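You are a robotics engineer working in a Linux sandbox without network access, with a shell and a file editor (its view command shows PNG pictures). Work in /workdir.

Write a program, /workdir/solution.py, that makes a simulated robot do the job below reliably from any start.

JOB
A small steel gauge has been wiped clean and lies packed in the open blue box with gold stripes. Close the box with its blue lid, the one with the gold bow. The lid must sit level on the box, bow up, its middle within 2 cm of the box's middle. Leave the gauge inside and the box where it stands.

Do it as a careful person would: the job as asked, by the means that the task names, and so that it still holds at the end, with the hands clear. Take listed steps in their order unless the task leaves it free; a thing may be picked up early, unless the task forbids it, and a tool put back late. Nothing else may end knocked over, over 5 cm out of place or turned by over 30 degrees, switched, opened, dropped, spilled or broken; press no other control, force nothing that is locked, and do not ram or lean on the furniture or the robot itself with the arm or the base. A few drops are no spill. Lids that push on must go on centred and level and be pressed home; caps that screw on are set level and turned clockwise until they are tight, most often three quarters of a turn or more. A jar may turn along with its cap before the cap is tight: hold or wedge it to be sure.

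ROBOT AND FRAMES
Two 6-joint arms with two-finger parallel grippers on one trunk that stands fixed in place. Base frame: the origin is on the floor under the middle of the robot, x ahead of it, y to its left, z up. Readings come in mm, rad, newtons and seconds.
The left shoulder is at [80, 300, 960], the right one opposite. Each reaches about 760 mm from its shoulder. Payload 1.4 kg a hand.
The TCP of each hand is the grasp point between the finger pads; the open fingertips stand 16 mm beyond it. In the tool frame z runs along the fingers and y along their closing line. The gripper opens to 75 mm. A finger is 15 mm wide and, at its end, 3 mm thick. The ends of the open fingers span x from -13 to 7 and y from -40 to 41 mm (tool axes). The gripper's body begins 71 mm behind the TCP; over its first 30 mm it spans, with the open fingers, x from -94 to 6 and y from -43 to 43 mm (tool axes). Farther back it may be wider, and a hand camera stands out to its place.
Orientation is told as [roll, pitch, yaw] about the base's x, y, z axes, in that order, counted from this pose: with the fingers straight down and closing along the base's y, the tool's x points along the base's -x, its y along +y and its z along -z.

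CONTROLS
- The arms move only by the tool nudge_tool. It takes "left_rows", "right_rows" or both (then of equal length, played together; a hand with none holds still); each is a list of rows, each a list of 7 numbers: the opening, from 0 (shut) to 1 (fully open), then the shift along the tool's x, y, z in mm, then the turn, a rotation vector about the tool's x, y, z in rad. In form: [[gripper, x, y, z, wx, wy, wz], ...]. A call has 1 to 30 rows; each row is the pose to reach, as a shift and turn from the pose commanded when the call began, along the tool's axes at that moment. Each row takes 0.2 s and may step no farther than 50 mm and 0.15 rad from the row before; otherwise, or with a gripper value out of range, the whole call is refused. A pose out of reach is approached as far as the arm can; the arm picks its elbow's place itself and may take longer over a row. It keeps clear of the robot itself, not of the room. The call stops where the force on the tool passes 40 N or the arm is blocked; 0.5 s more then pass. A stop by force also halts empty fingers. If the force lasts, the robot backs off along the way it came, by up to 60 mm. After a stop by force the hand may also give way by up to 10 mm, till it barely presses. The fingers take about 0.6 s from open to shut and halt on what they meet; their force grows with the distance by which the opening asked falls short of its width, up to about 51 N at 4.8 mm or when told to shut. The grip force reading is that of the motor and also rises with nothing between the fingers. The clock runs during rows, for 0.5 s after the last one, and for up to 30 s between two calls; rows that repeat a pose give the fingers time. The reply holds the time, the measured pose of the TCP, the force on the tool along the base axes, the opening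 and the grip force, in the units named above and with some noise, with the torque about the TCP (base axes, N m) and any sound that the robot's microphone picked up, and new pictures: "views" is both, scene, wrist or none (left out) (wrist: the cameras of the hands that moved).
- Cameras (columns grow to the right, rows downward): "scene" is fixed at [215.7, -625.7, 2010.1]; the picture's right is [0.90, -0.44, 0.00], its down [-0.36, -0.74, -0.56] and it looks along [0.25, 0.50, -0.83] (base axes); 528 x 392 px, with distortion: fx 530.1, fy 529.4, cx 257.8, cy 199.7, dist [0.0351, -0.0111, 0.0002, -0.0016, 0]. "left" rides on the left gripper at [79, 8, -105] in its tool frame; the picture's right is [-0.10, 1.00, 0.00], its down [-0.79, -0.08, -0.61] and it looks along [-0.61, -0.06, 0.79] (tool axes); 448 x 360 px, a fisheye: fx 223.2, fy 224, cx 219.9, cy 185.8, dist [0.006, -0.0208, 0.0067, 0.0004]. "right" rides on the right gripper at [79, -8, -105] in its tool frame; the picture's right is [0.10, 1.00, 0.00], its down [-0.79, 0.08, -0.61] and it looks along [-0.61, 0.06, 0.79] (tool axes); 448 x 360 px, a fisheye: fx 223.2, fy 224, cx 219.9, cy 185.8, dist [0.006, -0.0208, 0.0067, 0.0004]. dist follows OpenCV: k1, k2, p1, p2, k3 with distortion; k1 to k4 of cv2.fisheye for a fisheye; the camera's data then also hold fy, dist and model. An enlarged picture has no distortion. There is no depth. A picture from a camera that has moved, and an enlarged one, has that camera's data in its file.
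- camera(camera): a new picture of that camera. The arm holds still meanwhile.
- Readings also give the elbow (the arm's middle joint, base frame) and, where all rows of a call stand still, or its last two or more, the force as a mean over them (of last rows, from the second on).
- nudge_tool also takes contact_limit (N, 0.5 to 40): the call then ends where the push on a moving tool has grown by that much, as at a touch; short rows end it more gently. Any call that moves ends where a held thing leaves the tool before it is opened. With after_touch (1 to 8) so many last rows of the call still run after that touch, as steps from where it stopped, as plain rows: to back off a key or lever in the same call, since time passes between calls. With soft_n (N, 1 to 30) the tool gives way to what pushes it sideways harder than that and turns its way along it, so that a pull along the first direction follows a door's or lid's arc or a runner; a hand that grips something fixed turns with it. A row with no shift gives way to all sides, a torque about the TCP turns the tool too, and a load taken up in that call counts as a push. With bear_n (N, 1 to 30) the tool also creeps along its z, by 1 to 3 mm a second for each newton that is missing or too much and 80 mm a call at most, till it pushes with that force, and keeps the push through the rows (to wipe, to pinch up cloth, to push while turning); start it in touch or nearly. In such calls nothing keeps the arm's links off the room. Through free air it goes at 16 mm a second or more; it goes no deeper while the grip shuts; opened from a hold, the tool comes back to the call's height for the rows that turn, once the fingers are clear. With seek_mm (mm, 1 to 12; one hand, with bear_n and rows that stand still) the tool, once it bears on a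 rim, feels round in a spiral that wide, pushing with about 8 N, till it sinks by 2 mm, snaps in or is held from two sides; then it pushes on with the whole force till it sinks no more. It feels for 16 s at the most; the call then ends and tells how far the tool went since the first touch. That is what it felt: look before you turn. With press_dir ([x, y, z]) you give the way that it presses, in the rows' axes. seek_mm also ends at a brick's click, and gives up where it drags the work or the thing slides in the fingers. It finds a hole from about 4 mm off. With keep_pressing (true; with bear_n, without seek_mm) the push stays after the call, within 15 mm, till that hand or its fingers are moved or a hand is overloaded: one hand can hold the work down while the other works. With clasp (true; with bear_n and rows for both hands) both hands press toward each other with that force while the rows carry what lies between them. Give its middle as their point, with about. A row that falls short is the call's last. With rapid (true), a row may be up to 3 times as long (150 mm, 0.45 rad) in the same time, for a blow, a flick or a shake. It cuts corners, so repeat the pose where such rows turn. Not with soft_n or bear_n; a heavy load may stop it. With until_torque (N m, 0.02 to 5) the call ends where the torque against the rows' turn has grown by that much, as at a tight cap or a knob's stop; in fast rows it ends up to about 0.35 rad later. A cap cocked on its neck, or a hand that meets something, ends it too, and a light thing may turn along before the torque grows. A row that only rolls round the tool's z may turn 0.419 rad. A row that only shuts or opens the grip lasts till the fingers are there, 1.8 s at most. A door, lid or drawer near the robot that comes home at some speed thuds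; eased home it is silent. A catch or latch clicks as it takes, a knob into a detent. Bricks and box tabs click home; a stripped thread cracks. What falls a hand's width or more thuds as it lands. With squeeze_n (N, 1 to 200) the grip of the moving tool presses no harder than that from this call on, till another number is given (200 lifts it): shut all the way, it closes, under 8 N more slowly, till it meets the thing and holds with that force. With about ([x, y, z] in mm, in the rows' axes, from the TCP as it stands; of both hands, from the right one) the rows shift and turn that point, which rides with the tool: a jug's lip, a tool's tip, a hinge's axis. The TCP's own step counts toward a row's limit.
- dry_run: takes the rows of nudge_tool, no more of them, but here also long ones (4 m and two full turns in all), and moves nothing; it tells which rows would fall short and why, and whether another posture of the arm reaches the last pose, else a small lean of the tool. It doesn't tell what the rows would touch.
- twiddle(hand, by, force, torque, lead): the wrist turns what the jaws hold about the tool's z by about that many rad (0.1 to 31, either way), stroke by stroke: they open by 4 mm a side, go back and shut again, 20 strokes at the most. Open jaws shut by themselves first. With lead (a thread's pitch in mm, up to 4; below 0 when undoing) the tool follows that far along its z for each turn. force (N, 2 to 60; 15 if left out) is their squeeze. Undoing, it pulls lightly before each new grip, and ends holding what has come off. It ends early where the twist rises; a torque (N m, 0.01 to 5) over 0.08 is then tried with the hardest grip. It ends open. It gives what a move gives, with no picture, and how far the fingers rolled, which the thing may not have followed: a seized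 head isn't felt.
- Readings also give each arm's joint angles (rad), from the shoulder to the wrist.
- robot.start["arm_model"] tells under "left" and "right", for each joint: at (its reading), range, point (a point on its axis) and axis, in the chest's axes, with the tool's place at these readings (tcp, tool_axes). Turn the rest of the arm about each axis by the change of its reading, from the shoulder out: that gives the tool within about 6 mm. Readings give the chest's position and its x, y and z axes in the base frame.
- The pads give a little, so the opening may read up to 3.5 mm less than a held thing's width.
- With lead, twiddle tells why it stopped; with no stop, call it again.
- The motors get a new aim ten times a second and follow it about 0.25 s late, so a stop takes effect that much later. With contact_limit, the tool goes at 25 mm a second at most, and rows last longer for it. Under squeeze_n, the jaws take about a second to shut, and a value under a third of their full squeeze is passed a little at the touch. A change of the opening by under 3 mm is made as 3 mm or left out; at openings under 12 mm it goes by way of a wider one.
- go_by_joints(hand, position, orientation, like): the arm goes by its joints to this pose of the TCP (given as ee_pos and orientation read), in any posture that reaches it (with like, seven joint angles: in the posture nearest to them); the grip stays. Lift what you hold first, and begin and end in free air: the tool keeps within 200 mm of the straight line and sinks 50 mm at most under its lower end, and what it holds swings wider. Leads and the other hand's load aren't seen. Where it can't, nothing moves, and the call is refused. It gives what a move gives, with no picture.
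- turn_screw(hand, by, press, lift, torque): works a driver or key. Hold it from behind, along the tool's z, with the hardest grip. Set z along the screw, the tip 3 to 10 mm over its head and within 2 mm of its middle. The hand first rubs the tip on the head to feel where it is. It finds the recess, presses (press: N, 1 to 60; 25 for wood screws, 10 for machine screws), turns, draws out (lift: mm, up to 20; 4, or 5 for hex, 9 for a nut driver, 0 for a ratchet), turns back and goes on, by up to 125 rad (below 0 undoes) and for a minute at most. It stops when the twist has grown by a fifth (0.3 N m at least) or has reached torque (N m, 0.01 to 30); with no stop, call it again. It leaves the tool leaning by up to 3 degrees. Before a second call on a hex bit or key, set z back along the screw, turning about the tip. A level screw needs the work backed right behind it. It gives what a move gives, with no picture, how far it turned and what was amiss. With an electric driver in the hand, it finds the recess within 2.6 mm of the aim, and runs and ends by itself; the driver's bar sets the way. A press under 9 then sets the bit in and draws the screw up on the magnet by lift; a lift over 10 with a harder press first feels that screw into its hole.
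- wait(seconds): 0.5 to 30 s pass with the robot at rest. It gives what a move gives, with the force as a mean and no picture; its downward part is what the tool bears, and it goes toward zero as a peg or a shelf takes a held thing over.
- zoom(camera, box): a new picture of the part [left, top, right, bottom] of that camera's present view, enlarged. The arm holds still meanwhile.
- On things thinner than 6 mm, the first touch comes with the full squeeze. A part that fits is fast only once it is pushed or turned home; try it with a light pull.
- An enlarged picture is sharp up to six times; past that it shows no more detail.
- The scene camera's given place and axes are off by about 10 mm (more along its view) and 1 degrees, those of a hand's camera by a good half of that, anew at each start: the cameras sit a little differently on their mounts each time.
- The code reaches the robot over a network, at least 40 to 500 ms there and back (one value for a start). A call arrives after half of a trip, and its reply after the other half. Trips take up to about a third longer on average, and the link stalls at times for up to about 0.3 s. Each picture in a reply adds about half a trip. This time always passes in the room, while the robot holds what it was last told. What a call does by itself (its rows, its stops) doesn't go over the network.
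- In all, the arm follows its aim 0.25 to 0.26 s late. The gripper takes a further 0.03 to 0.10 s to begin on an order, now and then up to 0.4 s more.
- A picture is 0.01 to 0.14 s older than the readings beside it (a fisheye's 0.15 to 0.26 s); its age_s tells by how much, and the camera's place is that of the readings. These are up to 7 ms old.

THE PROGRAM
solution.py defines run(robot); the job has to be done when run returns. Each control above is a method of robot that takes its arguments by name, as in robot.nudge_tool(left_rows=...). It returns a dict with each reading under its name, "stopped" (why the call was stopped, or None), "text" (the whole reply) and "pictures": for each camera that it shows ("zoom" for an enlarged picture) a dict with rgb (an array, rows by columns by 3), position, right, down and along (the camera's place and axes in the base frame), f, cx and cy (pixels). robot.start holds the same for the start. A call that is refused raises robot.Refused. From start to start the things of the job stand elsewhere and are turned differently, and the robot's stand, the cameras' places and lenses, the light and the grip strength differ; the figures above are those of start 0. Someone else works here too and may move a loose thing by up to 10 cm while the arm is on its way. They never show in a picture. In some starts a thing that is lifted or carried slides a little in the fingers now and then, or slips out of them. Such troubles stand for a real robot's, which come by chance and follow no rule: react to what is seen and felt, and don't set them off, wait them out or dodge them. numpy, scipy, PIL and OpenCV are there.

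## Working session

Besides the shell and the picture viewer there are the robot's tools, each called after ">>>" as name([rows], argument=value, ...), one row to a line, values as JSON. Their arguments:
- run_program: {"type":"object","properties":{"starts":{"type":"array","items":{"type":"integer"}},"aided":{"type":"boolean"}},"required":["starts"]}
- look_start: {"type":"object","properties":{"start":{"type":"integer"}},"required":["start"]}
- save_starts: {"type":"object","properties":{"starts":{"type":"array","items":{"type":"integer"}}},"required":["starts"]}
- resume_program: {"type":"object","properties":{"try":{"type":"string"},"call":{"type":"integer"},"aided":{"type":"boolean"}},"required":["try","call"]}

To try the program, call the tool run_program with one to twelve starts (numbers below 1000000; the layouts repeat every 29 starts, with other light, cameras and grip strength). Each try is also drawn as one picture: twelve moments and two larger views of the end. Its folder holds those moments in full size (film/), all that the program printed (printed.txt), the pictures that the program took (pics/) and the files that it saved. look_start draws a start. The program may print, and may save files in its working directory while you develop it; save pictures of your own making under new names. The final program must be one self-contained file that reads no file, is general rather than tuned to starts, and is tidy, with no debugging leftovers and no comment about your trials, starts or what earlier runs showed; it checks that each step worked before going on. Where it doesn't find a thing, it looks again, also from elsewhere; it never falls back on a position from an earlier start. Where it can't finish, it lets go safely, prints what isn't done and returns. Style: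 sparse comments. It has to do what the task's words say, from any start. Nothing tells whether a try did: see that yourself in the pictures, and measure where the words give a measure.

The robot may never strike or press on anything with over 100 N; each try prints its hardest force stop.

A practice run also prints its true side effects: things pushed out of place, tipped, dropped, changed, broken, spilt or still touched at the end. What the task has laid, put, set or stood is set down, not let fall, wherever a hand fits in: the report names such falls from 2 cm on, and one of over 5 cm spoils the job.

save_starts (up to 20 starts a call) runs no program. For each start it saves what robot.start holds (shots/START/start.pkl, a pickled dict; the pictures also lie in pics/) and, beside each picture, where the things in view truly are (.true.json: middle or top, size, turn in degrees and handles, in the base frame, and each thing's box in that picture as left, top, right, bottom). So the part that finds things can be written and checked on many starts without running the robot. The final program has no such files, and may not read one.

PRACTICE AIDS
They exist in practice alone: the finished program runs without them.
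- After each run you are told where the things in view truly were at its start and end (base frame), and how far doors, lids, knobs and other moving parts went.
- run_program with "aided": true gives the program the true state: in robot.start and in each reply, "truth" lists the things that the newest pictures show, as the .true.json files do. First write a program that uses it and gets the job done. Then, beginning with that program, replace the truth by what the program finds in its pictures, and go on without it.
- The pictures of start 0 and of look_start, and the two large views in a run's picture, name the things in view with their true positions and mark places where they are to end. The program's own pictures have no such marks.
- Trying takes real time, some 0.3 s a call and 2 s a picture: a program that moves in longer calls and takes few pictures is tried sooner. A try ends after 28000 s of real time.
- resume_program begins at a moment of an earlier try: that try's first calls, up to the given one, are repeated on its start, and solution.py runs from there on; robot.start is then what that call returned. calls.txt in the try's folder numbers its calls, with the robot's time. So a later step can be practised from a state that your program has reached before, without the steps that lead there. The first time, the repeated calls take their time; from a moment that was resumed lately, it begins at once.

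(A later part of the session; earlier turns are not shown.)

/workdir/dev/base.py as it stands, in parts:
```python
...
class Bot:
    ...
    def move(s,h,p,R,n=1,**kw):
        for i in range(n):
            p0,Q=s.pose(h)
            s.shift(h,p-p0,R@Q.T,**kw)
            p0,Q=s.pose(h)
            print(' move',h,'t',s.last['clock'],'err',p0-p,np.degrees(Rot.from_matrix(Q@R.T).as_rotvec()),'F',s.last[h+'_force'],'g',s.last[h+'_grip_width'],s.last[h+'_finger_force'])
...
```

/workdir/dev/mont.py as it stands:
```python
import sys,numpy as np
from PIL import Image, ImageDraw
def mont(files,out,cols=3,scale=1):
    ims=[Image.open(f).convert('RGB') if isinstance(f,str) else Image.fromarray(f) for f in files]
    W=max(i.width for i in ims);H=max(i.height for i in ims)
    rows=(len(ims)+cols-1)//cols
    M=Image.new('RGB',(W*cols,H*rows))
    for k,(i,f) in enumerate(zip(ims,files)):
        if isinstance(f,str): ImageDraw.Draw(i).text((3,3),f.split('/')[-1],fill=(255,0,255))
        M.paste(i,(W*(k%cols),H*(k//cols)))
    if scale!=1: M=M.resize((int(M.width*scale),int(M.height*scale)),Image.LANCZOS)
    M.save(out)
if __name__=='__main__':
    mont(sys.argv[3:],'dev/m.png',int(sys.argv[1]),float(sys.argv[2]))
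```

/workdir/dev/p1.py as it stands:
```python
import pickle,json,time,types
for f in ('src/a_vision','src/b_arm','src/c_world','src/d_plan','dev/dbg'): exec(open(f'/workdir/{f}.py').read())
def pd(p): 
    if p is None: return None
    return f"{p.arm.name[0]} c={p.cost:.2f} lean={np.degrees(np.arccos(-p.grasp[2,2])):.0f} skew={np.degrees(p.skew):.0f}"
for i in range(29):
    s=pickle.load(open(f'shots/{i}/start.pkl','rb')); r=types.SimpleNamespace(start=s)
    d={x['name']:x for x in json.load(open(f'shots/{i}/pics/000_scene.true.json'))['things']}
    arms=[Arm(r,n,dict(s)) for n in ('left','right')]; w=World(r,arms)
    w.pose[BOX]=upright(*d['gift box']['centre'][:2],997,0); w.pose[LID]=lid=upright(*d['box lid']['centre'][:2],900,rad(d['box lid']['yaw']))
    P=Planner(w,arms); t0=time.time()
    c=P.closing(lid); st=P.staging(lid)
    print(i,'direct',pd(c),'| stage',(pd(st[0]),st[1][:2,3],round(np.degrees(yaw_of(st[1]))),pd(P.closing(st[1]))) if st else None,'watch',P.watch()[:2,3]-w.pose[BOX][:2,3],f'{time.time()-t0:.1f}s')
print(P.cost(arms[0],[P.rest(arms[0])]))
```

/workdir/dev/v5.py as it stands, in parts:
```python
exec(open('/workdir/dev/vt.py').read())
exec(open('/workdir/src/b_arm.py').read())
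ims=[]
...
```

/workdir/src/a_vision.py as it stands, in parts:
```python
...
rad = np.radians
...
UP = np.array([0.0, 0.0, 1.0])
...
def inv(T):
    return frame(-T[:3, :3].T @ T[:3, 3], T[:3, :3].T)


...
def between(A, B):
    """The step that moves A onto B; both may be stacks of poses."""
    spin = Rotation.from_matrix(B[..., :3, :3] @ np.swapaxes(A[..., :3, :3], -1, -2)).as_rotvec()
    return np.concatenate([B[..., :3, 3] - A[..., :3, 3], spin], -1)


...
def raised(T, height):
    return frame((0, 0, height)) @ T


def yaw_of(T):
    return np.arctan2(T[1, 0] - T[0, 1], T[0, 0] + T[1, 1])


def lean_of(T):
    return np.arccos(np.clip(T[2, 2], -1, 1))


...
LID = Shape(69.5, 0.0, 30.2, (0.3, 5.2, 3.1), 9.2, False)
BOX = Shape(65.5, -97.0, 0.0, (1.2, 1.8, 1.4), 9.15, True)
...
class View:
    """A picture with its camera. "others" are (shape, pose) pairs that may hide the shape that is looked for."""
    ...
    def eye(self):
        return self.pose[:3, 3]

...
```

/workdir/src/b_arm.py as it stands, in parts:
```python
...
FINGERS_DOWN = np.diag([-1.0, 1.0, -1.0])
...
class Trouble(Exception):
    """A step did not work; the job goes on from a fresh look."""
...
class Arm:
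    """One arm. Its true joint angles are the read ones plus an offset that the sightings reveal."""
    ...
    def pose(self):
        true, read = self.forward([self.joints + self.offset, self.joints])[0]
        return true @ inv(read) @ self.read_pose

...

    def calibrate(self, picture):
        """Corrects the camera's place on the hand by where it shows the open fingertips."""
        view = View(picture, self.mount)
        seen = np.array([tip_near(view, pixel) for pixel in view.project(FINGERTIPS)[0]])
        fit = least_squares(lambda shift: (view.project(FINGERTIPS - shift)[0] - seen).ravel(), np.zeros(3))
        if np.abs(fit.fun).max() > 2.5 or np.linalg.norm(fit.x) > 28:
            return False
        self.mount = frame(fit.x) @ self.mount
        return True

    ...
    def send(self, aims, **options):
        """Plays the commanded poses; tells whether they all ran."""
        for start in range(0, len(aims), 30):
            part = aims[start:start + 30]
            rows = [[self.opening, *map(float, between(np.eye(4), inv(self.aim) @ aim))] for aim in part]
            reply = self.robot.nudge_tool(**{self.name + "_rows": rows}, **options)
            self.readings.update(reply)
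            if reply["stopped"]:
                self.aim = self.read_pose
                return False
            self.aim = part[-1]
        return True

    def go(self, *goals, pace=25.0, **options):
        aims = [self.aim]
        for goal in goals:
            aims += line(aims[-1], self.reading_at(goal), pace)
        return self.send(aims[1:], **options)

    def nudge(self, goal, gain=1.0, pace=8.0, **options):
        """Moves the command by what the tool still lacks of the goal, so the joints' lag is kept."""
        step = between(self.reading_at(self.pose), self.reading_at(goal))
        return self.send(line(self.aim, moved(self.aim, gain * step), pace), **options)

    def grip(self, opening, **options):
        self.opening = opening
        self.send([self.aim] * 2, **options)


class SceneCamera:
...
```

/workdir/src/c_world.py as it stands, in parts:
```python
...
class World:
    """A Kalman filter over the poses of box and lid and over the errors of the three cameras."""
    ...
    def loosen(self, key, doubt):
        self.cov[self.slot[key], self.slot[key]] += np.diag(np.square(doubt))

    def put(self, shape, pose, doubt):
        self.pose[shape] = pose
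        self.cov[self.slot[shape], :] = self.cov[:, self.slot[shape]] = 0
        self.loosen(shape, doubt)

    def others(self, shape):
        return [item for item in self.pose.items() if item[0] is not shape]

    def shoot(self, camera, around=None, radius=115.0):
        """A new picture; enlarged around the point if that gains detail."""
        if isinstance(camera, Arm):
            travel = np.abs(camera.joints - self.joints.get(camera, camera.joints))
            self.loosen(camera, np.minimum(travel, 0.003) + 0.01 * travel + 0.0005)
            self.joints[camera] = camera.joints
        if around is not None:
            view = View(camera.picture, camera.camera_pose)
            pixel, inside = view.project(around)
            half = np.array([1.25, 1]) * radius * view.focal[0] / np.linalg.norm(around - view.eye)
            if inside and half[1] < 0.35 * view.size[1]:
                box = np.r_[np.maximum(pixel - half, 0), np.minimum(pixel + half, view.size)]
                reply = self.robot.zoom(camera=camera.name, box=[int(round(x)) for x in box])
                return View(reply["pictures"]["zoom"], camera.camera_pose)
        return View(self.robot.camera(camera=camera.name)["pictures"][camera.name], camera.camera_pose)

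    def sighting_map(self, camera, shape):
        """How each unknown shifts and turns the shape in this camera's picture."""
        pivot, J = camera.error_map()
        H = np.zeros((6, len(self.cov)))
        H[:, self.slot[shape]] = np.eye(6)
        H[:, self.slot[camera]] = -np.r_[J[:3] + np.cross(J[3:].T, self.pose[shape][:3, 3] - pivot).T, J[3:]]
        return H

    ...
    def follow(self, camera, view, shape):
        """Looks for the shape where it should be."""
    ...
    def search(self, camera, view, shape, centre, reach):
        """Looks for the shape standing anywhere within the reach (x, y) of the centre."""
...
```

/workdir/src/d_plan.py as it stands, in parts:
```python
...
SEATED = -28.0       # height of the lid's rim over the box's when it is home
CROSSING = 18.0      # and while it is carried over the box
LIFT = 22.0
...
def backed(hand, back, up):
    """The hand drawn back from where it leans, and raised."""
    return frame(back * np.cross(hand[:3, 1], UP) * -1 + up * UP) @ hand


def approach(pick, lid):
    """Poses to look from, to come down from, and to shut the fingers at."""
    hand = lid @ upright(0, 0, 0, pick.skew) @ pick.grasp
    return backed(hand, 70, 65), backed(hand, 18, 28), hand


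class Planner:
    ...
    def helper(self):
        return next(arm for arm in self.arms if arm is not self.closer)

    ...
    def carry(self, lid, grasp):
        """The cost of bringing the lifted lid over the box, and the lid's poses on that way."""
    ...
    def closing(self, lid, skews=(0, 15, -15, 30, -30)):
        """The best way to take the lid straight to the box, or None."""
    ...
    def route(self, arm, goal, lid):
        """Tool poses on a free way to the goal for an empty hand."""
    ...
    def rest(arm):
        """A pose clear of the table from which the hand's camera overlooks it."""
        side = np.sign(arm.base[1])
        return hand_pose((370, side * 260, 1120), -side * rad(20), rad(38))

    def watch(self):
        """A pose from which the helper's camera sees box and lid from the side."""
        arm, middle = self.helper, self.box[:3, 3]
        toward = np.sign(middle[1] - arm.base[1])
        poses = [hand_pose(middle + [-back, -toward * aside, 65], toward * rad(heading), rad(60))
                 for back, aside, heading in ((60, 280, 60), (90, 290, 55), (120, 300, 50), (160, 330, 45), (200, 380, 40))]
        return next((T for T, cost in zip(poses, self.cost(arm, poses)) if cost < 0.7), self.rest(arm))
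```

View /workdir/start0/pics/000_scene.png

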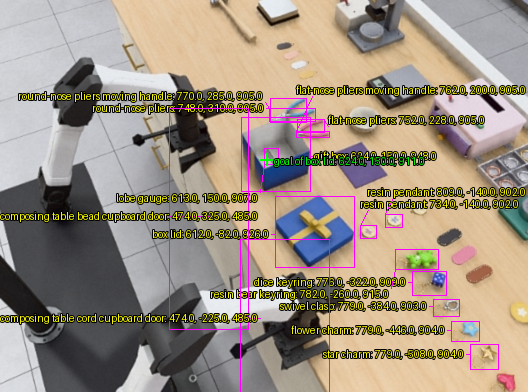

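```bash
cd /workdir; python3 - <<'E'
import json
d=json.load(open('shots/0/pics/000_scene.true.json'))
print(d.keys())
for t in d['things']:
    if 'box' in t['name'] or 'gauge' in t['name']: print(t)
for k in d:
    if k!='things': print(k,d[k])
E
cat runs/009_start21/printed.txt | head -60; nproc
```

```text
dict_keys(['time_s', 'things'])
{'name': 'box lid', 'centre': [612.0, -82.0, 926.0], 'size': [139.0, 139.0, 52.0], 'yaw': -82.0, 'tilt': 0, 'foot_top_z': [900.0, 952.0], 'box': [275, 196, 354, 267]}
{'name': 'gift box', 'centre': [624.0, 150.0, 948.0], 'size': [131.0, 131.0, 97.0], 'yaw': 90.0, 'tilt': 0, 'foot_top_z': [900.0, 997.0], 'box': [241, 117, 310, 191]}
{'name': 'lobe gauge', 'centre': [613.0, 150.0, 907.0], 'size': [120.0, 38.0, 7.0], 'yaw': 90.0, 'tilt': 0, 'foot_top_z': [904.0, 911.0], 'box': [264, 148, 278, 164]}
time_s 0.0
True [  82.   -10.6 -104.4]
hover [ 584.9 -204.7  900.3] yaw -23.6 up [0.3 2.1] 0.84 tcp in lid [-70.6   0.1 119.5] ypr [ -2.7 -51.2   3.7] w 75.1
== -8 0
near [ 585.2 -204.8  900. ] yaw -23.8 up [0.3 2.1] 0.74 tcp in lid [-28.9  -1.3  77.4] ypr [ -0.2 -51.9   0. ] w 75.1
at [ 585.2 -204.1  899.3] yaw -24.1 up [0.6 2.3] 0.67 tcp in lid [-8.1 -0.5 48.6] ypr [ -0.5 -52.5   1. ] w 75.1
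shut [ 584.8 -204.   900.1] yaw -29.2 up [0.4 2.2] 0.72 tcp in lid [-6.7 -0.  46.2] ypr [  5.2 -52.3   0.6] w 16.7
lift [ 563.8 -209.9  919.1] yaw -35.9 up [7.6 3.9] 0.56 tcp in lid [ 1.6 10.2 44.2] ypr [  7.1 -56.7   6.4] w 16.7
open [ 560.8 -207.2  906. ] yaw -43.3 up [9.5 5.9] 0.63 tcp in lid [ 5.1 11.1 45. ] ypr [  8.7 -58.2  13.5] w 74.5
== 0 0
near [ 582.2 -201.1  900.6] yaw -28.6 up [1.  1.7] 0.79 tcp in lid [-27.9   0.4  82.2] ypr [ -4.1 -47.7 -13.8] w 74.5
at [ 584.5 -203.4  900.3] yaw -29.6 up [0.6 2.3] 0.70 tcp in lid [-2.5  0.2 46.3] ypr [  1.2 -51.3  -0.1] w 74.5
shut [ 584.  -203.9  900.4] yaw -34.0 up [0.4 2.1] 0.69 tcp in lid [-3.5  0.7 46.1] ypr [  6.  -51.2  -0.2] w 16.7
lift [ 581.6 -205.7  917. ] yaw -26.2 up [6.4 3. ] 0.34 tcp in lid [-8.5 -1.6 44.6] ypr [ -5.5 -55.1   4.4] w 16.7
open [ 571.5 -196.8  899.8] yaw -44.1 up [9.8 2.4] 0.49 tcp in lid [ 3.6 -3.8 47.4] ypr [  9.  -58.8   8.5] w 75.1
== -28 0
near [ 580.  -201.9  898.6] yaw -37.6 up [5.2 2.9] 0.49 tcp in lid [-52.7   6.5  83.2] ypr [ -3.3 -48.4  -4. ] w 75.1
at [ 582.2 -204.7  900.1] yaw -33.9 up [0.9 2. ] 0.69 tcp in lid [-28.    5.8  48.4] ypr [  0.1 -49.4  -4.7] w 75.1
shut [ 581.7 -202.6  900.4] yaw -43.3 up [0.6 1.9] 0.72 tcp in lid [-28.   -3.5  47.3] ypr [ 11.2 -49.   -6.7] w 17.5
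lift [ 574.9 -202.3  912.7] yaw -44.5 up [ 5.8 -1.1] 0.55 tcp in lid [-29.9  -4.3  49.8] ypr [ 13.3 -53.9  -7.8] w 17.5
open [ 580.6 -200.9  900.5] yaw -43.3 up [0.6 1.8] 0.69 tcp in lid [-26.5  -2.7  49.2] ypr [ 11.  -48.9  -6.4] w 75.1
== -6 30
near [ 581.2 -203.1  900.3] yaw -43.9 up [0.1 2.1] 0.57 tcp in lid [-24.3 -11.3  76.5] ypr [ 30.3 -51.1   0.4] w 75.1
at [ 581.6 -202.4  899.2] yaw -43.9 up [-0.   2.2] 0.53 tcp in lid [-5.1 -2.8 49.2] ypr [ 29.9 -52.2   0.3] w 75.1
shut [ 558.6 -210.8  906.4] yaw -31.9 up [6.5 7. ] 0.59 tcp in lid [ 8.2 11.5 42.8] ypr [  8.3 -56.6  11.6] w 17.3
lift [ 553.7 -211.7  916.8] yaw -33.2 up [8.7 8.2] 0.62 tcp in lid [ 8.8 11.3 42.6] ypr [  8.4 -56.8  13.1] w 17.3
open [ 560.3 -208.8  904.5] yaw -32.4 up [7.  6.6] 0.63 tcp in lid [ 7.3  8.7 43.3] ypr [  8.8 -57.4  11.5] w 74.9
== -6 45
near [ 580.9 -202.9  902. ] yaw -20.3 up [-1.   1.8] 0.70 tcp in lid [-31.3 -16.4  82.4] ypr [ 36.1 -43.   -4. ] w 74.9
at [ 579.8 -202.6  899. ] yaw -20.7 up [-1.   2.2] 0.48 tcp in lid [-4.1 -3.8 49.4] ypr [ 45.1 -52.1   0.2] w 74.9
shut [ 578.3 -198.5  902.9] yaw -20.8 up [2.6 3.3] 0.21 tcp in lid [-3.1 -8.2 44. ] ypr [ 45.9 -55.9  -0.1] w 16.7
lift [ 571.6 -196.9  910. ] yaw -22.6 up [6.9 4.3] 0.34 tcp in lid [  0.1 -11.1  48.9] ypr [ 48.3 -58.7  -0.8] w 16.7
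open [ 568.8 -203.1  899.8] yaw -37.4 up [8.5 1.7] 0.13 tcp in lid [ 0.5 -2.1 49.8] ypr [ 68.9 -60.4  -8.1] w 74.7
2
```

```bash
cd /workdir; python3 dev/mont.py 3 1 runs/009_start21/pics/003_right.png runs/009_start21/pics/006_right.png runs/009_start21/pics/009_right.png runs/009_start21/pics/012_right.png runs/009_start21/pics/013_zoom.png runs/009_start21/pics/015_right.png
```

```text
(no output)
```

View /workdir/dev/m.png

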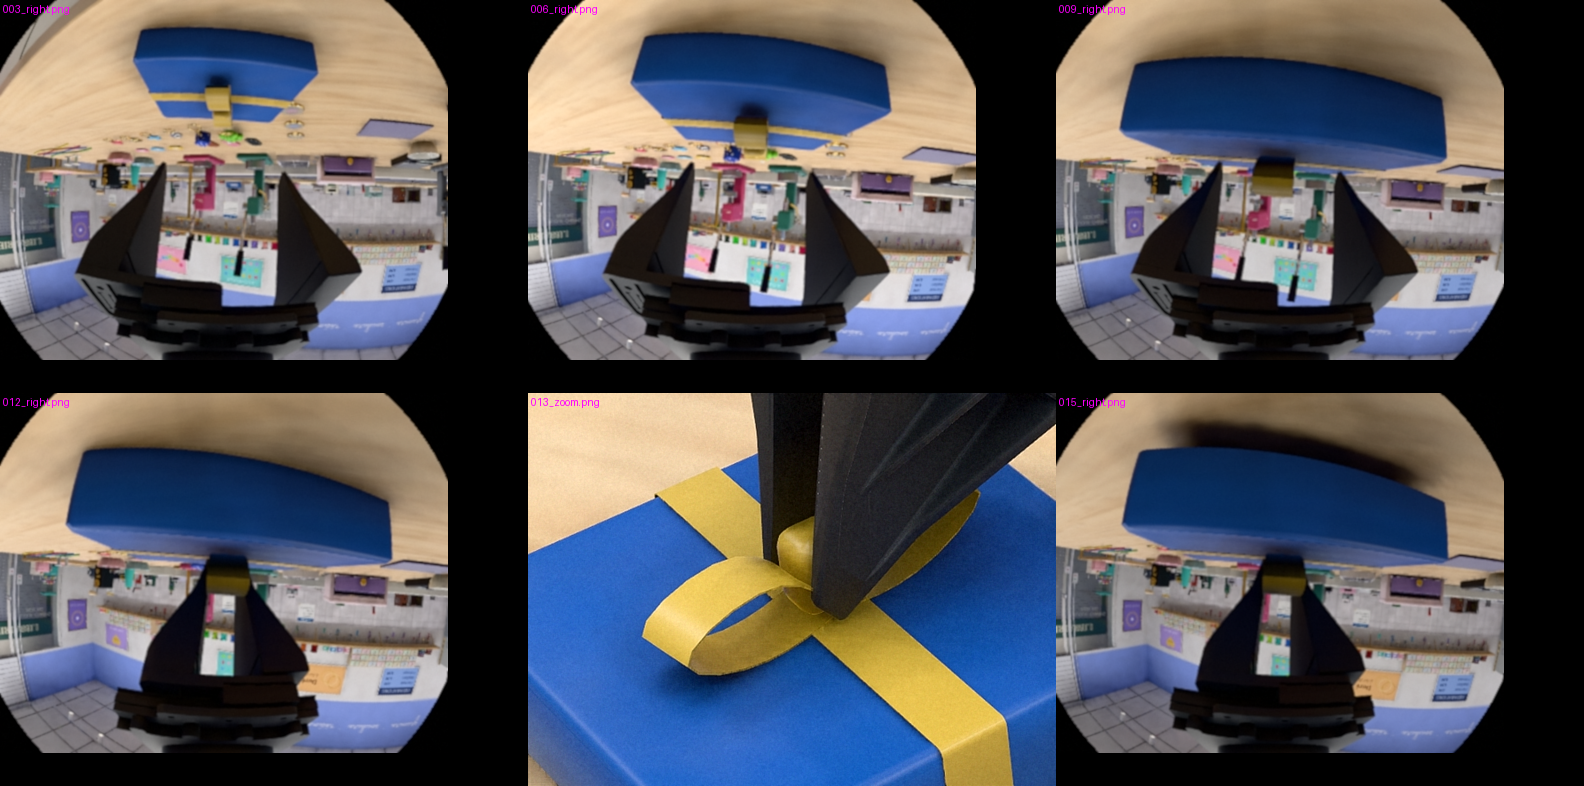

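```bash
cd /workdir; python3 - <<'E'
import re
s=open('src/b_arm.py').read()
s=s.replace('''        for start in range(0, len(aims), 30):
            part = aims[start:start + 30]
''','''        aims = aims + aims[-1:]
        for start in range(0, len(aims), 30):
            part = aims[start:start + 30]
''')
s=s.replace('''            if reply["stopped"]:
''','''            if reply["stopped"]:
                DBG('  STOPPED', self.name, reply["stopped"], '|', reply["text"][:300])
''')
s=s.replace('''    def grip(self, opening, **options):
        self.opening = opening
        self.send([self.aim] * 2, **options)
''','''    def move(self, *goals, pace=25.0):
        if not self.go(*goals, pace=pace):
            raise Trouble(f"the {self.name} arm was stopped on its way")

    def home_in(self, goal, tolerance, tries=4):
        """Nudges until the tool is within the tolerance (mm, rad) of the goal."""
        for _ in range(tries):
            DBG('      home', between(self.pose, goal) * DEG, 'lag', between(self.read_pose, self.aim) * DEG)
            if (np.abs(between(self.pose, goal)) < tolerance).all():
                break
            if not self.nudge(goal, 0.8):
                raise Trouble(f"the {self.name} arm was stopped on its way")

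    def grip(self, opening, **options):
        self.opening = opening
        self.send([self.aim], **options)
''')
open('src/b_arm.py','w').write(s)
s=open('src/c_world.py').read()
s=s.replace('''    def others(self, shape):''','''    def hang(self, arm, pose, doubt):
        """Makes the lid share the errors of the arm that holds it."""
        self.put(LID, pose, np.zeros(6))
        share = np.eye(len(self.cov))
        share[self.slot[LID]] -= self.sighting_map(arm, LID)
        self.cov = share @ self.cov @ share.T
        self.loosen(LID, doubt)

    def others(self, shape):''')
s=s.replace('''                return View(reply["pictures"]["zoom"], camera.camera_pose)
''','''                DBG('    zoom axes', camera.name, reply["pictures"]["zoom"]["along"], (camera.read_pose @ camera.mount if isinstance(camera, Arm) else camera.camera_pose)[:3, 2] * 100, reply["pictures"]["zoom"]["f"])
                return View(reply["pictures"]["zoom"], camera.camera_pose)
''')
open('src/c_world.py','w').write(s)
E
cat > src/e_job.py <<'E'


# ---------------------------------------------------------------- the job

WORKPLACE, WORKPLACE_REACH = (600, 0), (220, 420)
NUDGED = np.array([3, 3, 0, 0, 0, .03])
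IN_HAND = np.array([5, 5, 5, .1, .1, .1])
HOVER = 8.0


class Job:
    def __init__(self, robot):
        readings = dict(robot.start)
        self.arms = [Arm(robot, name, readings) for name in ("left", "right")]
        self.scene = SceneCamera(robot)
        self.world = World(robot, [self.scene, *self.arms])
        self.plan = self.holder = self.grasp = None

    @property
    def lid(self):
        return self.holder.pose @ inv(self.grasp) if self.holder else self.world.pose[LID]

    @property
    def box(self):
        return self.world.pose[BOX]

    def wake(self):
        for arm in self.arms:
            DBG('calibrate', arm.calibrate(arm.picture), arm.mount[:3, 3])
            arm.move(raised(arm.pose, 110), Planner.rest(arm), pace=40)

    def locate(self, shape, views):
        world = self.world
        if shape in world.pose:
            world.loosen(shape, NUDGED)
            if sum(world.follow(camera, view, shape) for camera, view in views.items()):
                return True
            del world.pose[shape]
        for camera, view in views.items():
            if world.search(camera, view, shape, (*WORKPLACE, shape.rest), WORKPLACE_REACH):
                for other in views:
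                    if other is not camera:
                        world.follow(other, views[other], shape)
                return True
        return False

    def survey(self):
        DBG('survey')
        views = {camera: self.world.shoot(camera) for camera in self.world.cameras}
        if not all([self.locate(shape, views) for shape in (LID, BOX)]):
            raise Trouble("box and lid are not both in sight")
        self.plan = Planner(self.world, self.arms)
        STATE(self)

    def closed(self):
        lid = inv(self.box) @ self.lid
        return np.hypot(*lid[:2, 3]) < 10 and lid[2, 3] < SEATED + 6 and lean_of(lid) < rad(3)

    def take(self, pick):
        arm, world = pick.arm, self.world
        world.pose[LID] = pick.lid
        DBG('take', arm.name, f'cost {pick.cost:.2f} lean {np.degrees(np.arccos(-pick.grasp[2,2])):.0f} skew {np.degrees(pick.skew):.0f}')
        arm.move(*self.plan.route(arm, approach(pick, self.lid)[0], self.lid))
        for stage, tolerance in ((1, [5, 5, 5, .05, .05, .05]), (2, [3, 3, 2.5, .03, .03, .04])):
            world.loosen(LID, NUDGED)
            if not world.follow(arm, world.shoot(arm), LID):
                raise Trouble("the lid is no longer where it was")
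            STATE(self)
            goal = approach(pick, self.lid)[stage]
            if not arm.nudge(raised(goal, 3), pace=12):
                raise Trouble("the hand met something on its way to the lid")
            arm.home_in(goal, tolerance)
        world.loosen(LID, NUDGED)
        if world.follow(arm, world.shoot(arm), LID):
            arm.home_in(approach(pick, self.lid)[2], tolerance)
        arm.grip(0.0, squeeze_n=25)
        DBG('shut', arm.width)
        self.holder, self.grasp = arm, pick.grasp
        self.check_hold()
        arm.nudge(raised(arm.pose, LIFT), pace=8)
        self.check_hold()

    def check_hold(self):
        """Measures how the lid lies in the hand; returns the picture."""
        arm = self.holder
        view = self.world.shoot(arm)
        self.world.hang(arm, self.lid, IN_HAND)
        if not 10 < arm.width < 26 or not self.world.follow(arm, view, LID):
            raise Trouble("the lid is not in the hand")
        self.grasp = inv(self.world.pose[LID]) @ arm.pose
        DBG('  grasp', self.grasp[:3, 3], Rotation.from_matrix(self.grasp[:3, :3] @ FINGERS_DOWN).as_euler('ZYX', degrees=True), arm.width)
        return view

    def measure(self):
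        """Sights the held lid and the box together with all cameras."""
        arm, world = self.holder, self.world
        world.loosen(BOX, NUDGED / 3)
        seen = world.follow(arm, self.check_hold(), BOX)
        for camera in (self.plan.helper, self.scene):
            middle = (self.lid[:3, 3] + self.box[:3, 3]) / 2
            view = world.shoot(camera, middle - 25 * UP, 110 + np.linalg.norm(middle - self.box[:3, 3]))
            seen += world.follow(camera, view, BOX)
            world.follow(camera, view, LID)
        self.grasp = inv(world.pose[LID]) @ arm.pose
        STATE(self)
        return seen

    def put_on(self):
        arm, plan = self.holder, self.plan
        cost, way = plan.carry(self.lid, self.grasp)
        DBG('carry', cost, [desc(T) for T in way])
        if not way:
            raise Trouble("no way to carry the lid to the box")
        for lid in way[:-1]:
            arm.move(lid @ self.grasp, pace=15)
            self.measure()
        seat = inv(self.box) @ plan.seat(self.grasp)[1]
        arm.move(raised(self.box @ seat, CROSSING) @ self.grasp, pace=15)
        plan.helper.move(*plan.route(plan.helper, plan.watch(), None))
        for _ in range(8):
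            self.measure()
            goal = raised(self.box @ seat, HOVER)
            error = between(self.lid, goal)
            DBG('  align', error * DEG)
            if np.abs(error[:2]).max() + BOX.half * abs(error[5]) < 1.3 and np.abs(error[3:5]).max() < rad(1.2) and abs(error[2]) < 5:
                break
            arm.home_in(goal @ self.grasp, [.5, .5, 3, .01, .01, .005], 6)
        for depth in (16, 24):
            arm.nudge(raised(arm.pose, -depth), pace=4)
            DBG('  down', depth, arm.readings[arm.name + '_force'])
            self.measure()
        self.let_go()

    def let_go(self):
        arm = self.holder
        self.world.put(LID, self.lid, IN_HAND)
        self.holder = None
        arm.grip(1.0)
        arm.move(backed(arm.pose, 10, 35), backed(arm.pose, 70, 70), pace=15)


def run(robot):
    job = Job(robot)
    job.wake()
    job.survey()
    pick = job.plan.closing(job.lid)
    job.take(pick)
    job.put_on()
    job.survey()
    print("closed", job.closed())
E
cat > dev/dbg.py <<'E'


np.set_printoptions(precision=1,suppress=True,linewidth=200)
DEG=np.array([1,1,1,57.3,57.3,57.3])
def desc(T): return f"{T[:3,3]} yaw {np.degrees(yaw_of(T)):.1f} up {np.degrees(T[:2,2])}"
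_log=open('dbg.txt','w')
def DBG(*a): print(*a,file=_log,flush=True)
def STATE(job):
    rd=job.arms[0].readings
    tr={t['name']:t for t in rd.get('truth',[])}
    DBG(f"  t={rd['clock']:.0f} box",desc(job.box),'| lid',desc(job.lid),'| rel',desc(inv(job.box)@job.lid))
    if tr: DBG('     truth',*[(tr[k]['centre'],tr[k]['yaw'],tr[k]['tilt']) for k in ('gift box','box lid') if k in tr])
    DBG('     offsets',*[np.degrees(a.offset) for a in job.arms])
E
cat > dev/build.sh <<'E'
#!/bin/sh
cd /workdir; cat src/a_vision.py src/b_arm.py src/c_world.py src/d_plan.py src/e_job.py dev/dbg.py > solution.py; python3 -m py_compile solution.py
E
chmod +x dev/build.sh; dev/build.sh; python3 dev/p1.py 2>&1 | head -8
```

```text
0 direct l c=0.36 lean=59 skew=15 | stage ('l c=0.36 lean=58 skew=15', array([583.5, -20. ]), 5, 'l c=0.00 lean=59 skew=0') watch [ -60. -280.] 1.1s
1 direct l c=1.44 lean=54 skew=-30 | stage ('r c=0.00 lean=35 skew=0', array([489.6, -20. ]), 5, 'l c=0.00 lean=50 skew=0') watch [ -60. -280.] 0.7s
2 direct l c=0.36 lean=57 skew=-15 | stage ('r c=0.00 lean=35 skew=0', array([502.6, -20. ]), 5, 'l c=0.00 lean=50 skew=0') watch [ -60. -280.] 0.7s
3 direct l c=0.00 lean=50 skew=0 | stage ('l c=0.00 lean=48 skew=0', array([513.2,  30. ]), 5, 'l c=0.00 lean=50 skew=0') watch [ -60. -280.] 0.8s
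4 direct l c=0.38 lean=50 skew=15 | stage ('r c=0.36 lean=54 skew=-15', array([532.8,  30. ]), 5, 'l c=0.00 lean=50 skew=0') watch [ -60. -280.] 0.8s
5 direct l c=0.00 lean=61 skew=0 | stage ('l c=0.00 lean=54 skew=0', array([578.5, -20. ]), 5, 'l c=0.00 lean=57 skew=0') watch [ -60. -280.] 0.7s
6 direct l c=0.00 lean=50 skew=0 | stage ('l c=0.00 lean=54 skew=0', array([504.5, -20. ]), 5, 'l c=0.00 lean=50 skew=0') watch [ -60. -280.] 0.5s
7 direct None | stage ('r c=0.36 lean=54 skew=15', array([562.6, -20. ]), 5, 'l c=0.00 lean=57 skew=0') watch [ -60. -280.] 0.4s
```

>>> run_program(starts=[0], aided=true)

```text
start 0: the program crashed; ended at 84 s after 54 calls; force stops 0; side effects: gift box lid is still touched; picture: runs/010_start0/film.png
truly, at the start (base frame, mm): box lid middle [612.0, -82.0, 926.0], turned -82.0 degrees; gift box middle [624.0, 150.0, 948.0], turned 90.0 degrees; lobe gauge middle [613.0, 150.0, 907.0], turned 90.0 degrees; round-nose pliers middle [748.0, 310.0, 905.0], turned -175.0 degrees; resin pendant middle [734.0, -140.0, 902.0], turned 90.0 degrees; round-nose pliers moving handle middle [770.0, 285.0, 905.0], turned to 5.0 degrees (shut 0.0, open 30.0); flat-nose pliers middle [752.0, 228.0, 905.0], turned 170.0 degrees; flat-nose pliers moving handle middle [762.0, 200.0, 905.0], turned to 5.0 degrees (shut 0.0, open 30.0); dice keyring middle [776.0, -322.0, 909.0], turned 83.0 degrees; resin bear keyring middle [782.0, -260.0, 915.0], turned 83.0 degrees; swivel clasp middle [779.0, -384.0, 903.0], turned 84.0 degrees; composing table bead cupboard door middle [474.0, 325.0, 485.0], turned to 0.0 degrees (shut 0.0, open 105.0); composing table cord cupboard door middle [474.0, -225.0, 485.0], turned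 to 0.0 degrees (shut 0.0, open 105.0); flower charm middle [779.0, -446.0, 904.0], turned 89.0 degrees; resin pendant middle [809.0, -140.0, 902.0], turned 90.0 degrees; star charm middle [779.0, -508.0, 904.0], turned 99.0 degrees
truly, at the end (base frame, mm): box lid middle [629.0, 149.0, 997.0], turned 0.0 degrees; gift box middle [627.0, 149.0, 948.0], turned 90.0 degrees; flat-nose pliers moving handle middle [762.0, 200.0, 905.0], turned to 5.0 degrees (shut 0.0, open 30.0); flat-nose pliers middle [752.0, 228.0, 905.0], turned 170.0 degrees; round-nose pliers moving handle middle [770.0, 285.0, 905.0], turned to 5.0 degrees (shut 0.0, open 30.0); resin pendant middle [734.0, -140.0, 902.0], turned 90.0 degrees; round-nose pliers middle [748.0, 310.0, 905.0], turned -175.0 degrees; bead mat middle [824.0, 50.0, 902.0], turned 90.0 degrees; resin pendant middle [809.0, -140.0, 902.0], turned 90.0 degrees; resin bear keyring middle [782.0, -260.0, 915.0], turned 83.0 degrees; weighing dish middle [914.0, 170.0, 914.0], turned 90.0 degrees; dice keyring middle [776.0, -322.0, 909.0], turned 83.0 degrees; resin pendant middle [884.0, -140.0, 902.0], turned 90.0 degrees; swivel clasp middle [779.0, -384.0, 903.0], turned 84.0 degrees; blank pendant middle [870.0, 420.0, 901.0], turned 175.0 degrees; leather fob middle [900.0, -240.0, 902.0], turned -175.0 degrees
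truly, parts that move: round-nose pliers moving handle turns from 0 (shut) to 30 (open) degrees: 5 at the start, 5 to 5 on the way, 5 at the end; flat-nose pliers moving handle turns from 0 (shut) to 30 (open) degrees: 5 at the start, 5 to 5 on the way, 5 at the end; composing table bead cupboard door turns from 0 (shut) to 105 (open) degrees: 0 at the start, 0 to 0 on the way, 0 at the end; composing table cord cupboard door turns from 0 (shut) to 105 (open) degrees: 0 at the start, 0 to 0 on the way, 0 at the end; bead scale tare key slides from 0 (shut) to 3 (open) mm: -0 at the start, -0 to -0 on the way, -0 at the end
Traceback (most recent call last):
  File "solution.py", line 943, in run
    job.put_on()
    ~~~~~~~~~~^^
  File "solution.py", line 926, in put_on
    self.measure()
    ~~~~~~~~~~~~^^
  File "solution.py", line 893, in measure
    seen = world.follow(arm, self.check_hold(), BOX)
                             ~~~~~~~~~~~~~~~^^
  File "solution.py", line 884, in check_hold
    raise Trouble("the lid is not in the hand")
<run_path>.Trouble: the lid is not in the hand
```

```bash
cd /workdir; cat runs/010_start0/dbg.txt | cut -c1-200
```

```text
calibrate True [  75.4   12.2 -105.4]
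calibrate True [  74.7  -16.9 -105.4]
survey
    search scene lid 0.82 [634.3 -85.2 880.2] yaw 98.2 up [-0.3  0.5]
    see scene lid 0.82 chi 1 [  0.    0.  -19.8  -0.5  -0.3  -0. ] [2.1 2.7 5.2 1.  1.1 0.5]
    miss left lid 0.45
    see right lid 0.71 chi 1 [-22.6   9.7   3.7  -0.3  -0.8   2.5] [2.1 1.5 1.4 0.6 0.5 0.5]
    search scene box 0.70 [631.  158.3 986.2] yaw -0.1 up [-1.3 -0.4]
    see scene box 0.70 chi 4 [  0.    0.  -10.8   0.4  -1.3   0. ] [2.9 5.4 8.1 0.6 0.7 0.7]
    see left box 0.80 chi 1 [ -2.7 -13.5   6.4  -1.1  -0.9  -2. ] [2.1 1.  1.7 0.4 0.7 0.4]
    see right box 0.75 chi 6 [ 1.9  6.3  0.9  0.3 -0.5  0.4] [2.4 3.3 2.  0.8 0.7 0.8]
  t=7 box [624.6 151.4 997.1] yaw -0.0 up [-0. -0.] | lid [614.6 -81.  899.2] yaw 98.4 up [0. 0.] | rel [  -9.9 -232.4  -97.9] yaw 98.5 up [0.1 0. ]
     truth ([624.0, 150.0, 948.0], 90.0, 0) ([612.0, -82.0, 926.0], -82.0, 0)
     offsets [ 0.1 -0.1 -0.2  0.8  1.9  1. ] [ 0.2  0.1 -0.2  0.7  1.5  2.3]
take left cost 0.36 lean 59 skew 15
    see left lid 0.89 chi 1 [-2.7  1.7  7.  -0.4 -0.5 -0.4] [0.3 0.4 0.2 0.2 0.2 0.3]
  t=15 box [623.6 153.  997.1] yaw 0.0 up [-0. -0.] | lid [612.5 -78.8 899.3] yaw -81.8 up [0. 0.] | rel [ -11.2 -231.8  -97.7] yaw -81.8 up [0.1 0. ]
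     truth ([624.0, 150.0, 948.0], 90.0, 0) ([612.0, -82.0, 926.0], -82.0, 0)
     offsets [ 0.1  0.6 -0.4  0.9  2.2  1.1] [ 0.4  0.  -0.2  0.7  1.6  2.4]
      home [ 1.4 -0.  -4.6  0.1  0.2  0.5] lag [-0.3 -2.9 -6.2  0.4  0.5 -0.1]
    see left lid 0.87 chi 0 [ 0.1  0.7  0.7 -0.   0.1  0.1] [0.2 0.3 0.1 0.1 0.2 0.2]
  t=18 box [623.9 152.9 997.1] yaw -0.0 up [-0. -0.] | lid [612.9 -78.6 899.3] yaw -81.7 up [0. 0.] | rel [ -11.1 -231.6  -97.7] yaw -81.7 up [0.1 0. ]
     truth ([624.0, 150.0, 948.0], 90.0, 0) ([612.0, -82.0, 926.0], -82.0, 0)
     offsets [ 0.2  0.7 -0.4  0.8  2.2  1. ] [ 0.4  0.  -0.2  0.7  1.6  2.4]
      home [ 0.5 -0.2 -1.5 -0.3 -0.2  0.5] lag [ 0.1 -3.1 -4.7  0.1  0.4  0.4]
    see left lid 0.80 chi 26 [-0.6 -0.  -1.4  1.5 -0.   0.4] [0.2 0.3 0.1 0.1 0.2 0.3]
      home [-0.2 -1.4 -2.6  0.7 -0.2  1. ] lag [ 0.1 -3.1 -4.7  0.1  0.4  0.4]
      home [-1.6  0.2 -0.2  0.2  0.2  0. ] lag [-1.5 -2.6 -4.4  0.2  0.6  0.3]
shut 16.8
    see left lid 0.78 chi 1 [-1.8  3.2 -1.6  1.   0.1  1.6] [0.2 0.2 0.1 0.1 0.1 0.3]
  grasp [-5.8 -0.2 46.7] [  5.  -59.9  -0.7] 16.8
    see left lid 0.77 chi 0 [-0.   0.1 -0.2  0.2 -0.1  0.3] [0.2 0.2 0.2 0.2 0.1 0.4]
  grasp [-5.8 -0.1 46.9] [  5.  -60.1  -1. ] 16.8
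carry 0.0 ['[ 611.5  -32.6 1015. ] yaw -32.3 up [ 0. -0.]', '[ 625.5  152.1 1015. ] yaw -0.0 up [-0. -0.]']
    see left lid 0.85 chi 0 [-0.1 -0.2  0.7 -1.1  0.1 -1.7] [0.2 0.2 0.1 0.1 0.1 0.3]
  grasp [-5.5 -0.8 46.3] [  5.  -59.6   0.9] 16.8
    miss left box 0.52
    zoom axes right [ 0.9  0.4 -0.3] [ 89.   37.9 -25.4] 322.8
    see right box 0.79 chi 1 [ 2.3  3.   0.3  0.2 -0.3  0.1] [2.  3.2 2.  0.6 0.5 0.4]
    miss right lid 0.56
    zoom axes scene [ 0.2  0.5 -0.8] [ 23.6  51.3 -82.5] 1292.4
    miss scene box 0.16
    see scene lid 0.71 chi 3 [-3.2 -4.1  7.3  0.  -1.1 -0.1] [0.9 1.2 2.1 0.5 0.4 0.2]
  t=33 box [626.3 150.4 996.9] yaw -0.2 up [-0. -0.] | lid [ 610.9  -35.9 1005.2] yaw -34.4 up [0.5 0.4] | rel [ -14.9 -186.3    8.4] yaw -34.2 up [0.5 0.4]
     truth ([624.0, 150.0, 948.0], 90.0, 0) ([609.0, -33.0, 1028.0], -34.0, 0)
     offsets [ 0.5  0.8 -0.9 -0.1  1.8  1.6] [ 0.3  0.1 -0.4  1.   1.8  2.6]
    see left lid 0.76 chi 0 [ 0.1  0.1 -0.1  0.1 -0.   0.3] [0.2 0.2 0.1 0.1 0.1 0.3]
  grasp [-5.5 -0.7 46.4] [  4.9 -59.6   0.7] 16.8
    see left box 0.91 chi 3 [ 2.3 -0.7  3.  -0.9 -0.5  0.6] [0.4 0.2 1.7 0.2 1.3 0.2]
    zoom axes right [0.4 0.9 0.2] [41.1 89.9 15.3] 531.0
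    see right box 0.66 chi 1 [-3.1  0.7  2.1 -0.2  0.2  0.3] [0.6 1.4 0.8 0.5 0.2 0.5]
    see right lid 0.80 chi 178 [ 8.7  6.5 -5.9 -4.4 -1.8 -4.8] [0.4 1.7 0.2 0.1 0.1 0.2]
    zoom axes scene [ 0.2  0.5 -0.8] [ 23.4  51.3 -82.6] 2393.1
    miss scene box 0.58
    miss scene lid -0.06
  t=43 box [626.7 151.7 996.9] yaw 0.4 up [-0.  0.] | lid [ 624.6  151.1 1002.2] yaw -0.6 up [ 1.6 -1.2] | rel [-2.  -0.6  5.3] yaw -0.9 up [ 1.6 -1.3]
     truth ([624.0, 150.0, 948.0], 90.0, 0) ([622.0, 149.0, 1030.0], -1.0, 1)
     offsets [ 0.6  0.8 -0.5  0.1  2.1  1.1] [ 0.3  0.5 -0.4  0.5  1.8  2.5]
  align [ 2.   0.6  2.7 -1.2 -1.6  0.9]
      home [ 0.8  1.5  2.6 -1.2 -1.6  0.9] lag [-0.9  1.5  9.3 -0.3 -1.1  0.6]
      home [ 1.7  0.4  2.  -0.5 -0.5  0.1] lag [ 0.7  1.7 10.9 -0.6 -1.3  0.6]
      home [ 1.1 -0.5  1.2 -0.4 -0.4  0. ] lag [ 1.5  1.1 11.7 -0.8 -1.6  0.6]
      home [ 0.9 -0.4  1.1 -0.2 -0.4  0.1] lag [ 2.2  0.9 12.6 -1.  -1.9  0.7]
      home [ 0.2  0.8  0.2  0.1  0.1 -0.2] lag [ 2.2  1.7 12.6 -0.8 -1.7  0.4]
      home [ 0.  -0.2 -0.2  0.2  0.1 -0.3] lag [ 2.1  1.3 12.3 -0.7 -1.7  0.2]
    see left lid 0.77 chi 0 [ 0.   0.   0.1 -0.1 -0.1 -0.1] [0.2 0.2 0.2 0.1 0.2 0.3]
  grasp [-5.4 -0.8 46.2] [  4.8 -59.5   0.8] 16.8
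    see left box 0.80 chi 0 [-0.1 -0.1  0.6 -0.2 -0.2 -0.1] [0.4 0.2 2.1 0.2 1.7 0.2]
    zoom axes right [0.4 0.9 0.2] [41.  89.9 15.3] 523.0
    see right box 0.72 chi 0 [-0.3 -1.8  0.3 -0.   0.   0.1] [0.6 1.4 0.8 0.5 0.2 0.5]
    see right lid 0.69 chi 16 [-0.4 -2.5  1.2  0.4 -1.6  0.4] [1.6 2.4 0.2 0.2 0.2 0.8]
    zoom axes scene [ 0.2  0.5 -0.8] [ 23.8  51.3 -82.5] 2340.0
    see scene box 0.67 chi 1 [ 0.5  0.2 -1.3 -0.3  0.2 -0.1] [1.  1.6 2.4 0.1 0.4 0.3]
    miss scene lid 0.22
  t=55 box [627.7 148.3 997.2] yaw -0.1 up [0. 0.] | lid [ 628.8  148.4 1008.4] yaw 0.3 up [-1.6 -0.1] | rel [ 1.1  0.1 11.2] yaw 0.3 up [-1.6 -0.1]
     truth ([624.0, 150.0, 948.0], 90.0, 0) ([624.0, 150.0, 1035.0], 0.0, 2)
     offsets [ 1.   0.6  0.3 -1.2  2.5  0.7] [ 0.2  0.5 -0.8  0.9  2.1  2.7]
  align [-1.1 -0.1 -3.2 -0.1  1.6 -0.3]
      home [ 0.2 -0.  -3.  -0.1  1.6 -0.3] lag [ 1.8  1.2  9.8 -0.6 -1.4  0.1]
      home [ 1.3 -0.6 -3.8  0.1  1.  -0.2] lag [ 3.   0.6  6.6 -0.5 -0.7 -0. ]
      home [ 0.3 -0.9 -8.5  0.4  1.2 -0. ] lag [ 3.  -0.2 -1.1 -0.2  0.3  0. ]
      home [-0.6 -0.3 -1.2  0.   0.1  0.1] lag [ 2.4 -0.4 -0.6 -0.2  0.2  0.1]
      home [-0.6 -0.3 -1.2  0.   0.1  0.1] lag [ 1.9 -0.6 -1.5 -0.2  0.3  0.2]
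      home [-0.5 -0.1 -0.5 -0.  -0.   0.1] lag [ 1.5 -0.7 -1.7 -0.2  0.3  0.3]
    see left lid 0.79 chi 0 [-0.5  0.  -0.  -0.1  0.3 -0.1] [0.2 0.2 0.1 0.1 0.1 0.3]
  grasp [-5.4 -0.8 46.3] [  4.8 -59.5   0.8] 16.8
    see left box 0.82 chi 2 [-0.1 -2.4 -0.5 -0.  -0.6 -0.2] [0.4 0.2 2.  0.2 1.6 0.2]
    zoom axes right [0.4 0.9 0.2] [40.9 90.  15.2] 523.0
    see right box 0.71 chi 1 [-0.7  0.2 -0.3 -0.2  0.2  0.2] [0.6 1.4 0.8 0.5 0.2 0.5]
    see right lid 0.68 chi 129 [ 5.5  4.1 -5.  -2.9 -0.6 -2.4] [0.6 1.6 0.2 0.1 0.1 0.3]
    zoom axes scene [ 0.2  0.5 -0.8] [ 23.8  51.6 -82.3] 2366.3
    see scene box 0.71 chi 1 [ 0.6  1.3 -1.1 -0.1  0.1  0.1] [1.  1.6 2.3 0.1 0.4 0.3]
    miss scene lid 0.11
  t=67 box [627.9 148.5 997.2] yaw 0.0 up [0. 0.] | lid [ 627.6  150.2 1006.7] yaw 0.2 up [ 0.2 -0. ] | rel [-0.3  1.7  9.5] yaw 0.2 up [ 0.2 -0.1]
     truth ([624.0, 150.0, 948.0], 90.0, 0) ([624.0, 152.0, 1033.0], 0.0, 0)
     offsets [ 0.8  0.5  0.2 -1.2  2.6  0.7] [ 0.2  0.6 -0.8  0.8  2.1  2.7]
  align [ 0.3 -1.7 -1.5 -0.1 -0.2 -0.2]
      home [ 0.1 -1.6 -1.5 -0.1 -0.2 -0.2] lag [ 1.6  0.1 -1.9 -0.3  0.3  0.2]
      home [ 0.  -1.2  0.4 -0.  -0.5 -0.2] lag [ 1.7 -0.8 -1.2 -0.3 -0.2  0. ]
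      home [-0.3 -0.4 -0.4  0.1 -0.2 -0.1] lag [ 1.4 -0.9 -1.7 -0.2 -0.3 -0. ]
    see left lid 0.77 chi 0 [-0.  -0.  -0.1  0.   0.1  0.1] [0.2 0.2 0.1 0.1 0.1 0.3]
  grasp [-5.4 -0.8 46.4] [  4.8 -59.6   0.7] 16.8
    see left box 0.82 chi 0 [-0.2 -0.3  0.6  0.  -0.5  0.1] [0.4 0.2 1.9 0.2 1.5 0.2]
    zoom axes right [0.4 0.9 0.2] [40.8 90.  15.4] 523.0
    see right box 0.71 chi 1 [ 0.2  0.3  0.2 -0.2  0.1  0.1] [0.6 1.4 0.8 0.5 0.2 0.5]
    see right lid 0.72 chi 124 [ 2.2  0.3 -4.5 -3.  -0.5 -0.7] [1.4 2.1 0.2 0.1 0.2 0.7]
    zoom axes scene [ 0.2  0.5 -0.8] [ 23.8  51.7 -82.2] 2366.3
    miss scene box 0.60
    miss scene lid 0.08
  t=73 box [627.9 148.4 997.2] yaw 0.1 up [0. 0.] | lid [ 628.1  149.1 1005.6] yaw 0.2 up [0.3 0.1] | rel [0.1 0.7 8.3] yaw 0.1 up [0.3 0.1]
     truth ([624.0, 150.0, 948.0], 90.0, 0) ([625.0, 151.0, 1032.0], 0.0, 0)
     offsets [ 0.8  0.5  0.2 -1.2  2.6  0.7] [ 0.2  0.6 -0.7  0.7  2.1  2.7]
  align [-0.1 -0.7 -0.3  0.1 -0.3 -0.1]
  down 16 [2.9, 0.0, 1.7]
    see left lid 0.75 chi 0 [-0.3 -0.3  0.1 -0.3  0.3  0. ] [0.2 0.2 0.1 0.1 0.1 0.3]
  grasp [-5.4 -0.7 46.3] [  4.4 -59.9   1.2] 16.8
    see left box 0.89 chi 1 [ 0.5 -0.1  0.   0.1 -0.8  0.2] [0.6 0.4 9.  0.7 1.2 0.2]
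    zoom axes right [0.4 0.9 0.2] [40.8 90.  15.4] 504.6
    see right box 0.68 chi 17 [ 5.2  4.9 -1.7  2.3 -1.2 -2.9] [0.9 2.  1.3 1.6 0.8 1.6]
    miss right lid 0.51
    zoom axes scene [ 0.2  0.5 -0.8] [ 23.8  51.7 -82.2] 2337.8
    miss scene box 0.56
    miss scene lid -0.53
  t=78 box [629.5 148.2 997.2] yaw 0.2 up [0. 0.] | lid [627.9 148.7 985.1] yaw 0.3 up [1.1 0.2] | rel [ -1.6   0.5 -12.1] yaw 0.1 up [1.1 0.1]
     truth ([625.0, 150.0, 948.0], 90.0, 0) ([625.0, 150.0, 1011.0], 0.0, 1)
     offsets [ 0.8  0.5  0.1 -1.2  2.6  0.7] [ 0.2  0.6 -0.7  0.8  1.9  2.7]
  down 24 [6.2, -1.0, 4.1]
    miss left lid 0.17
```

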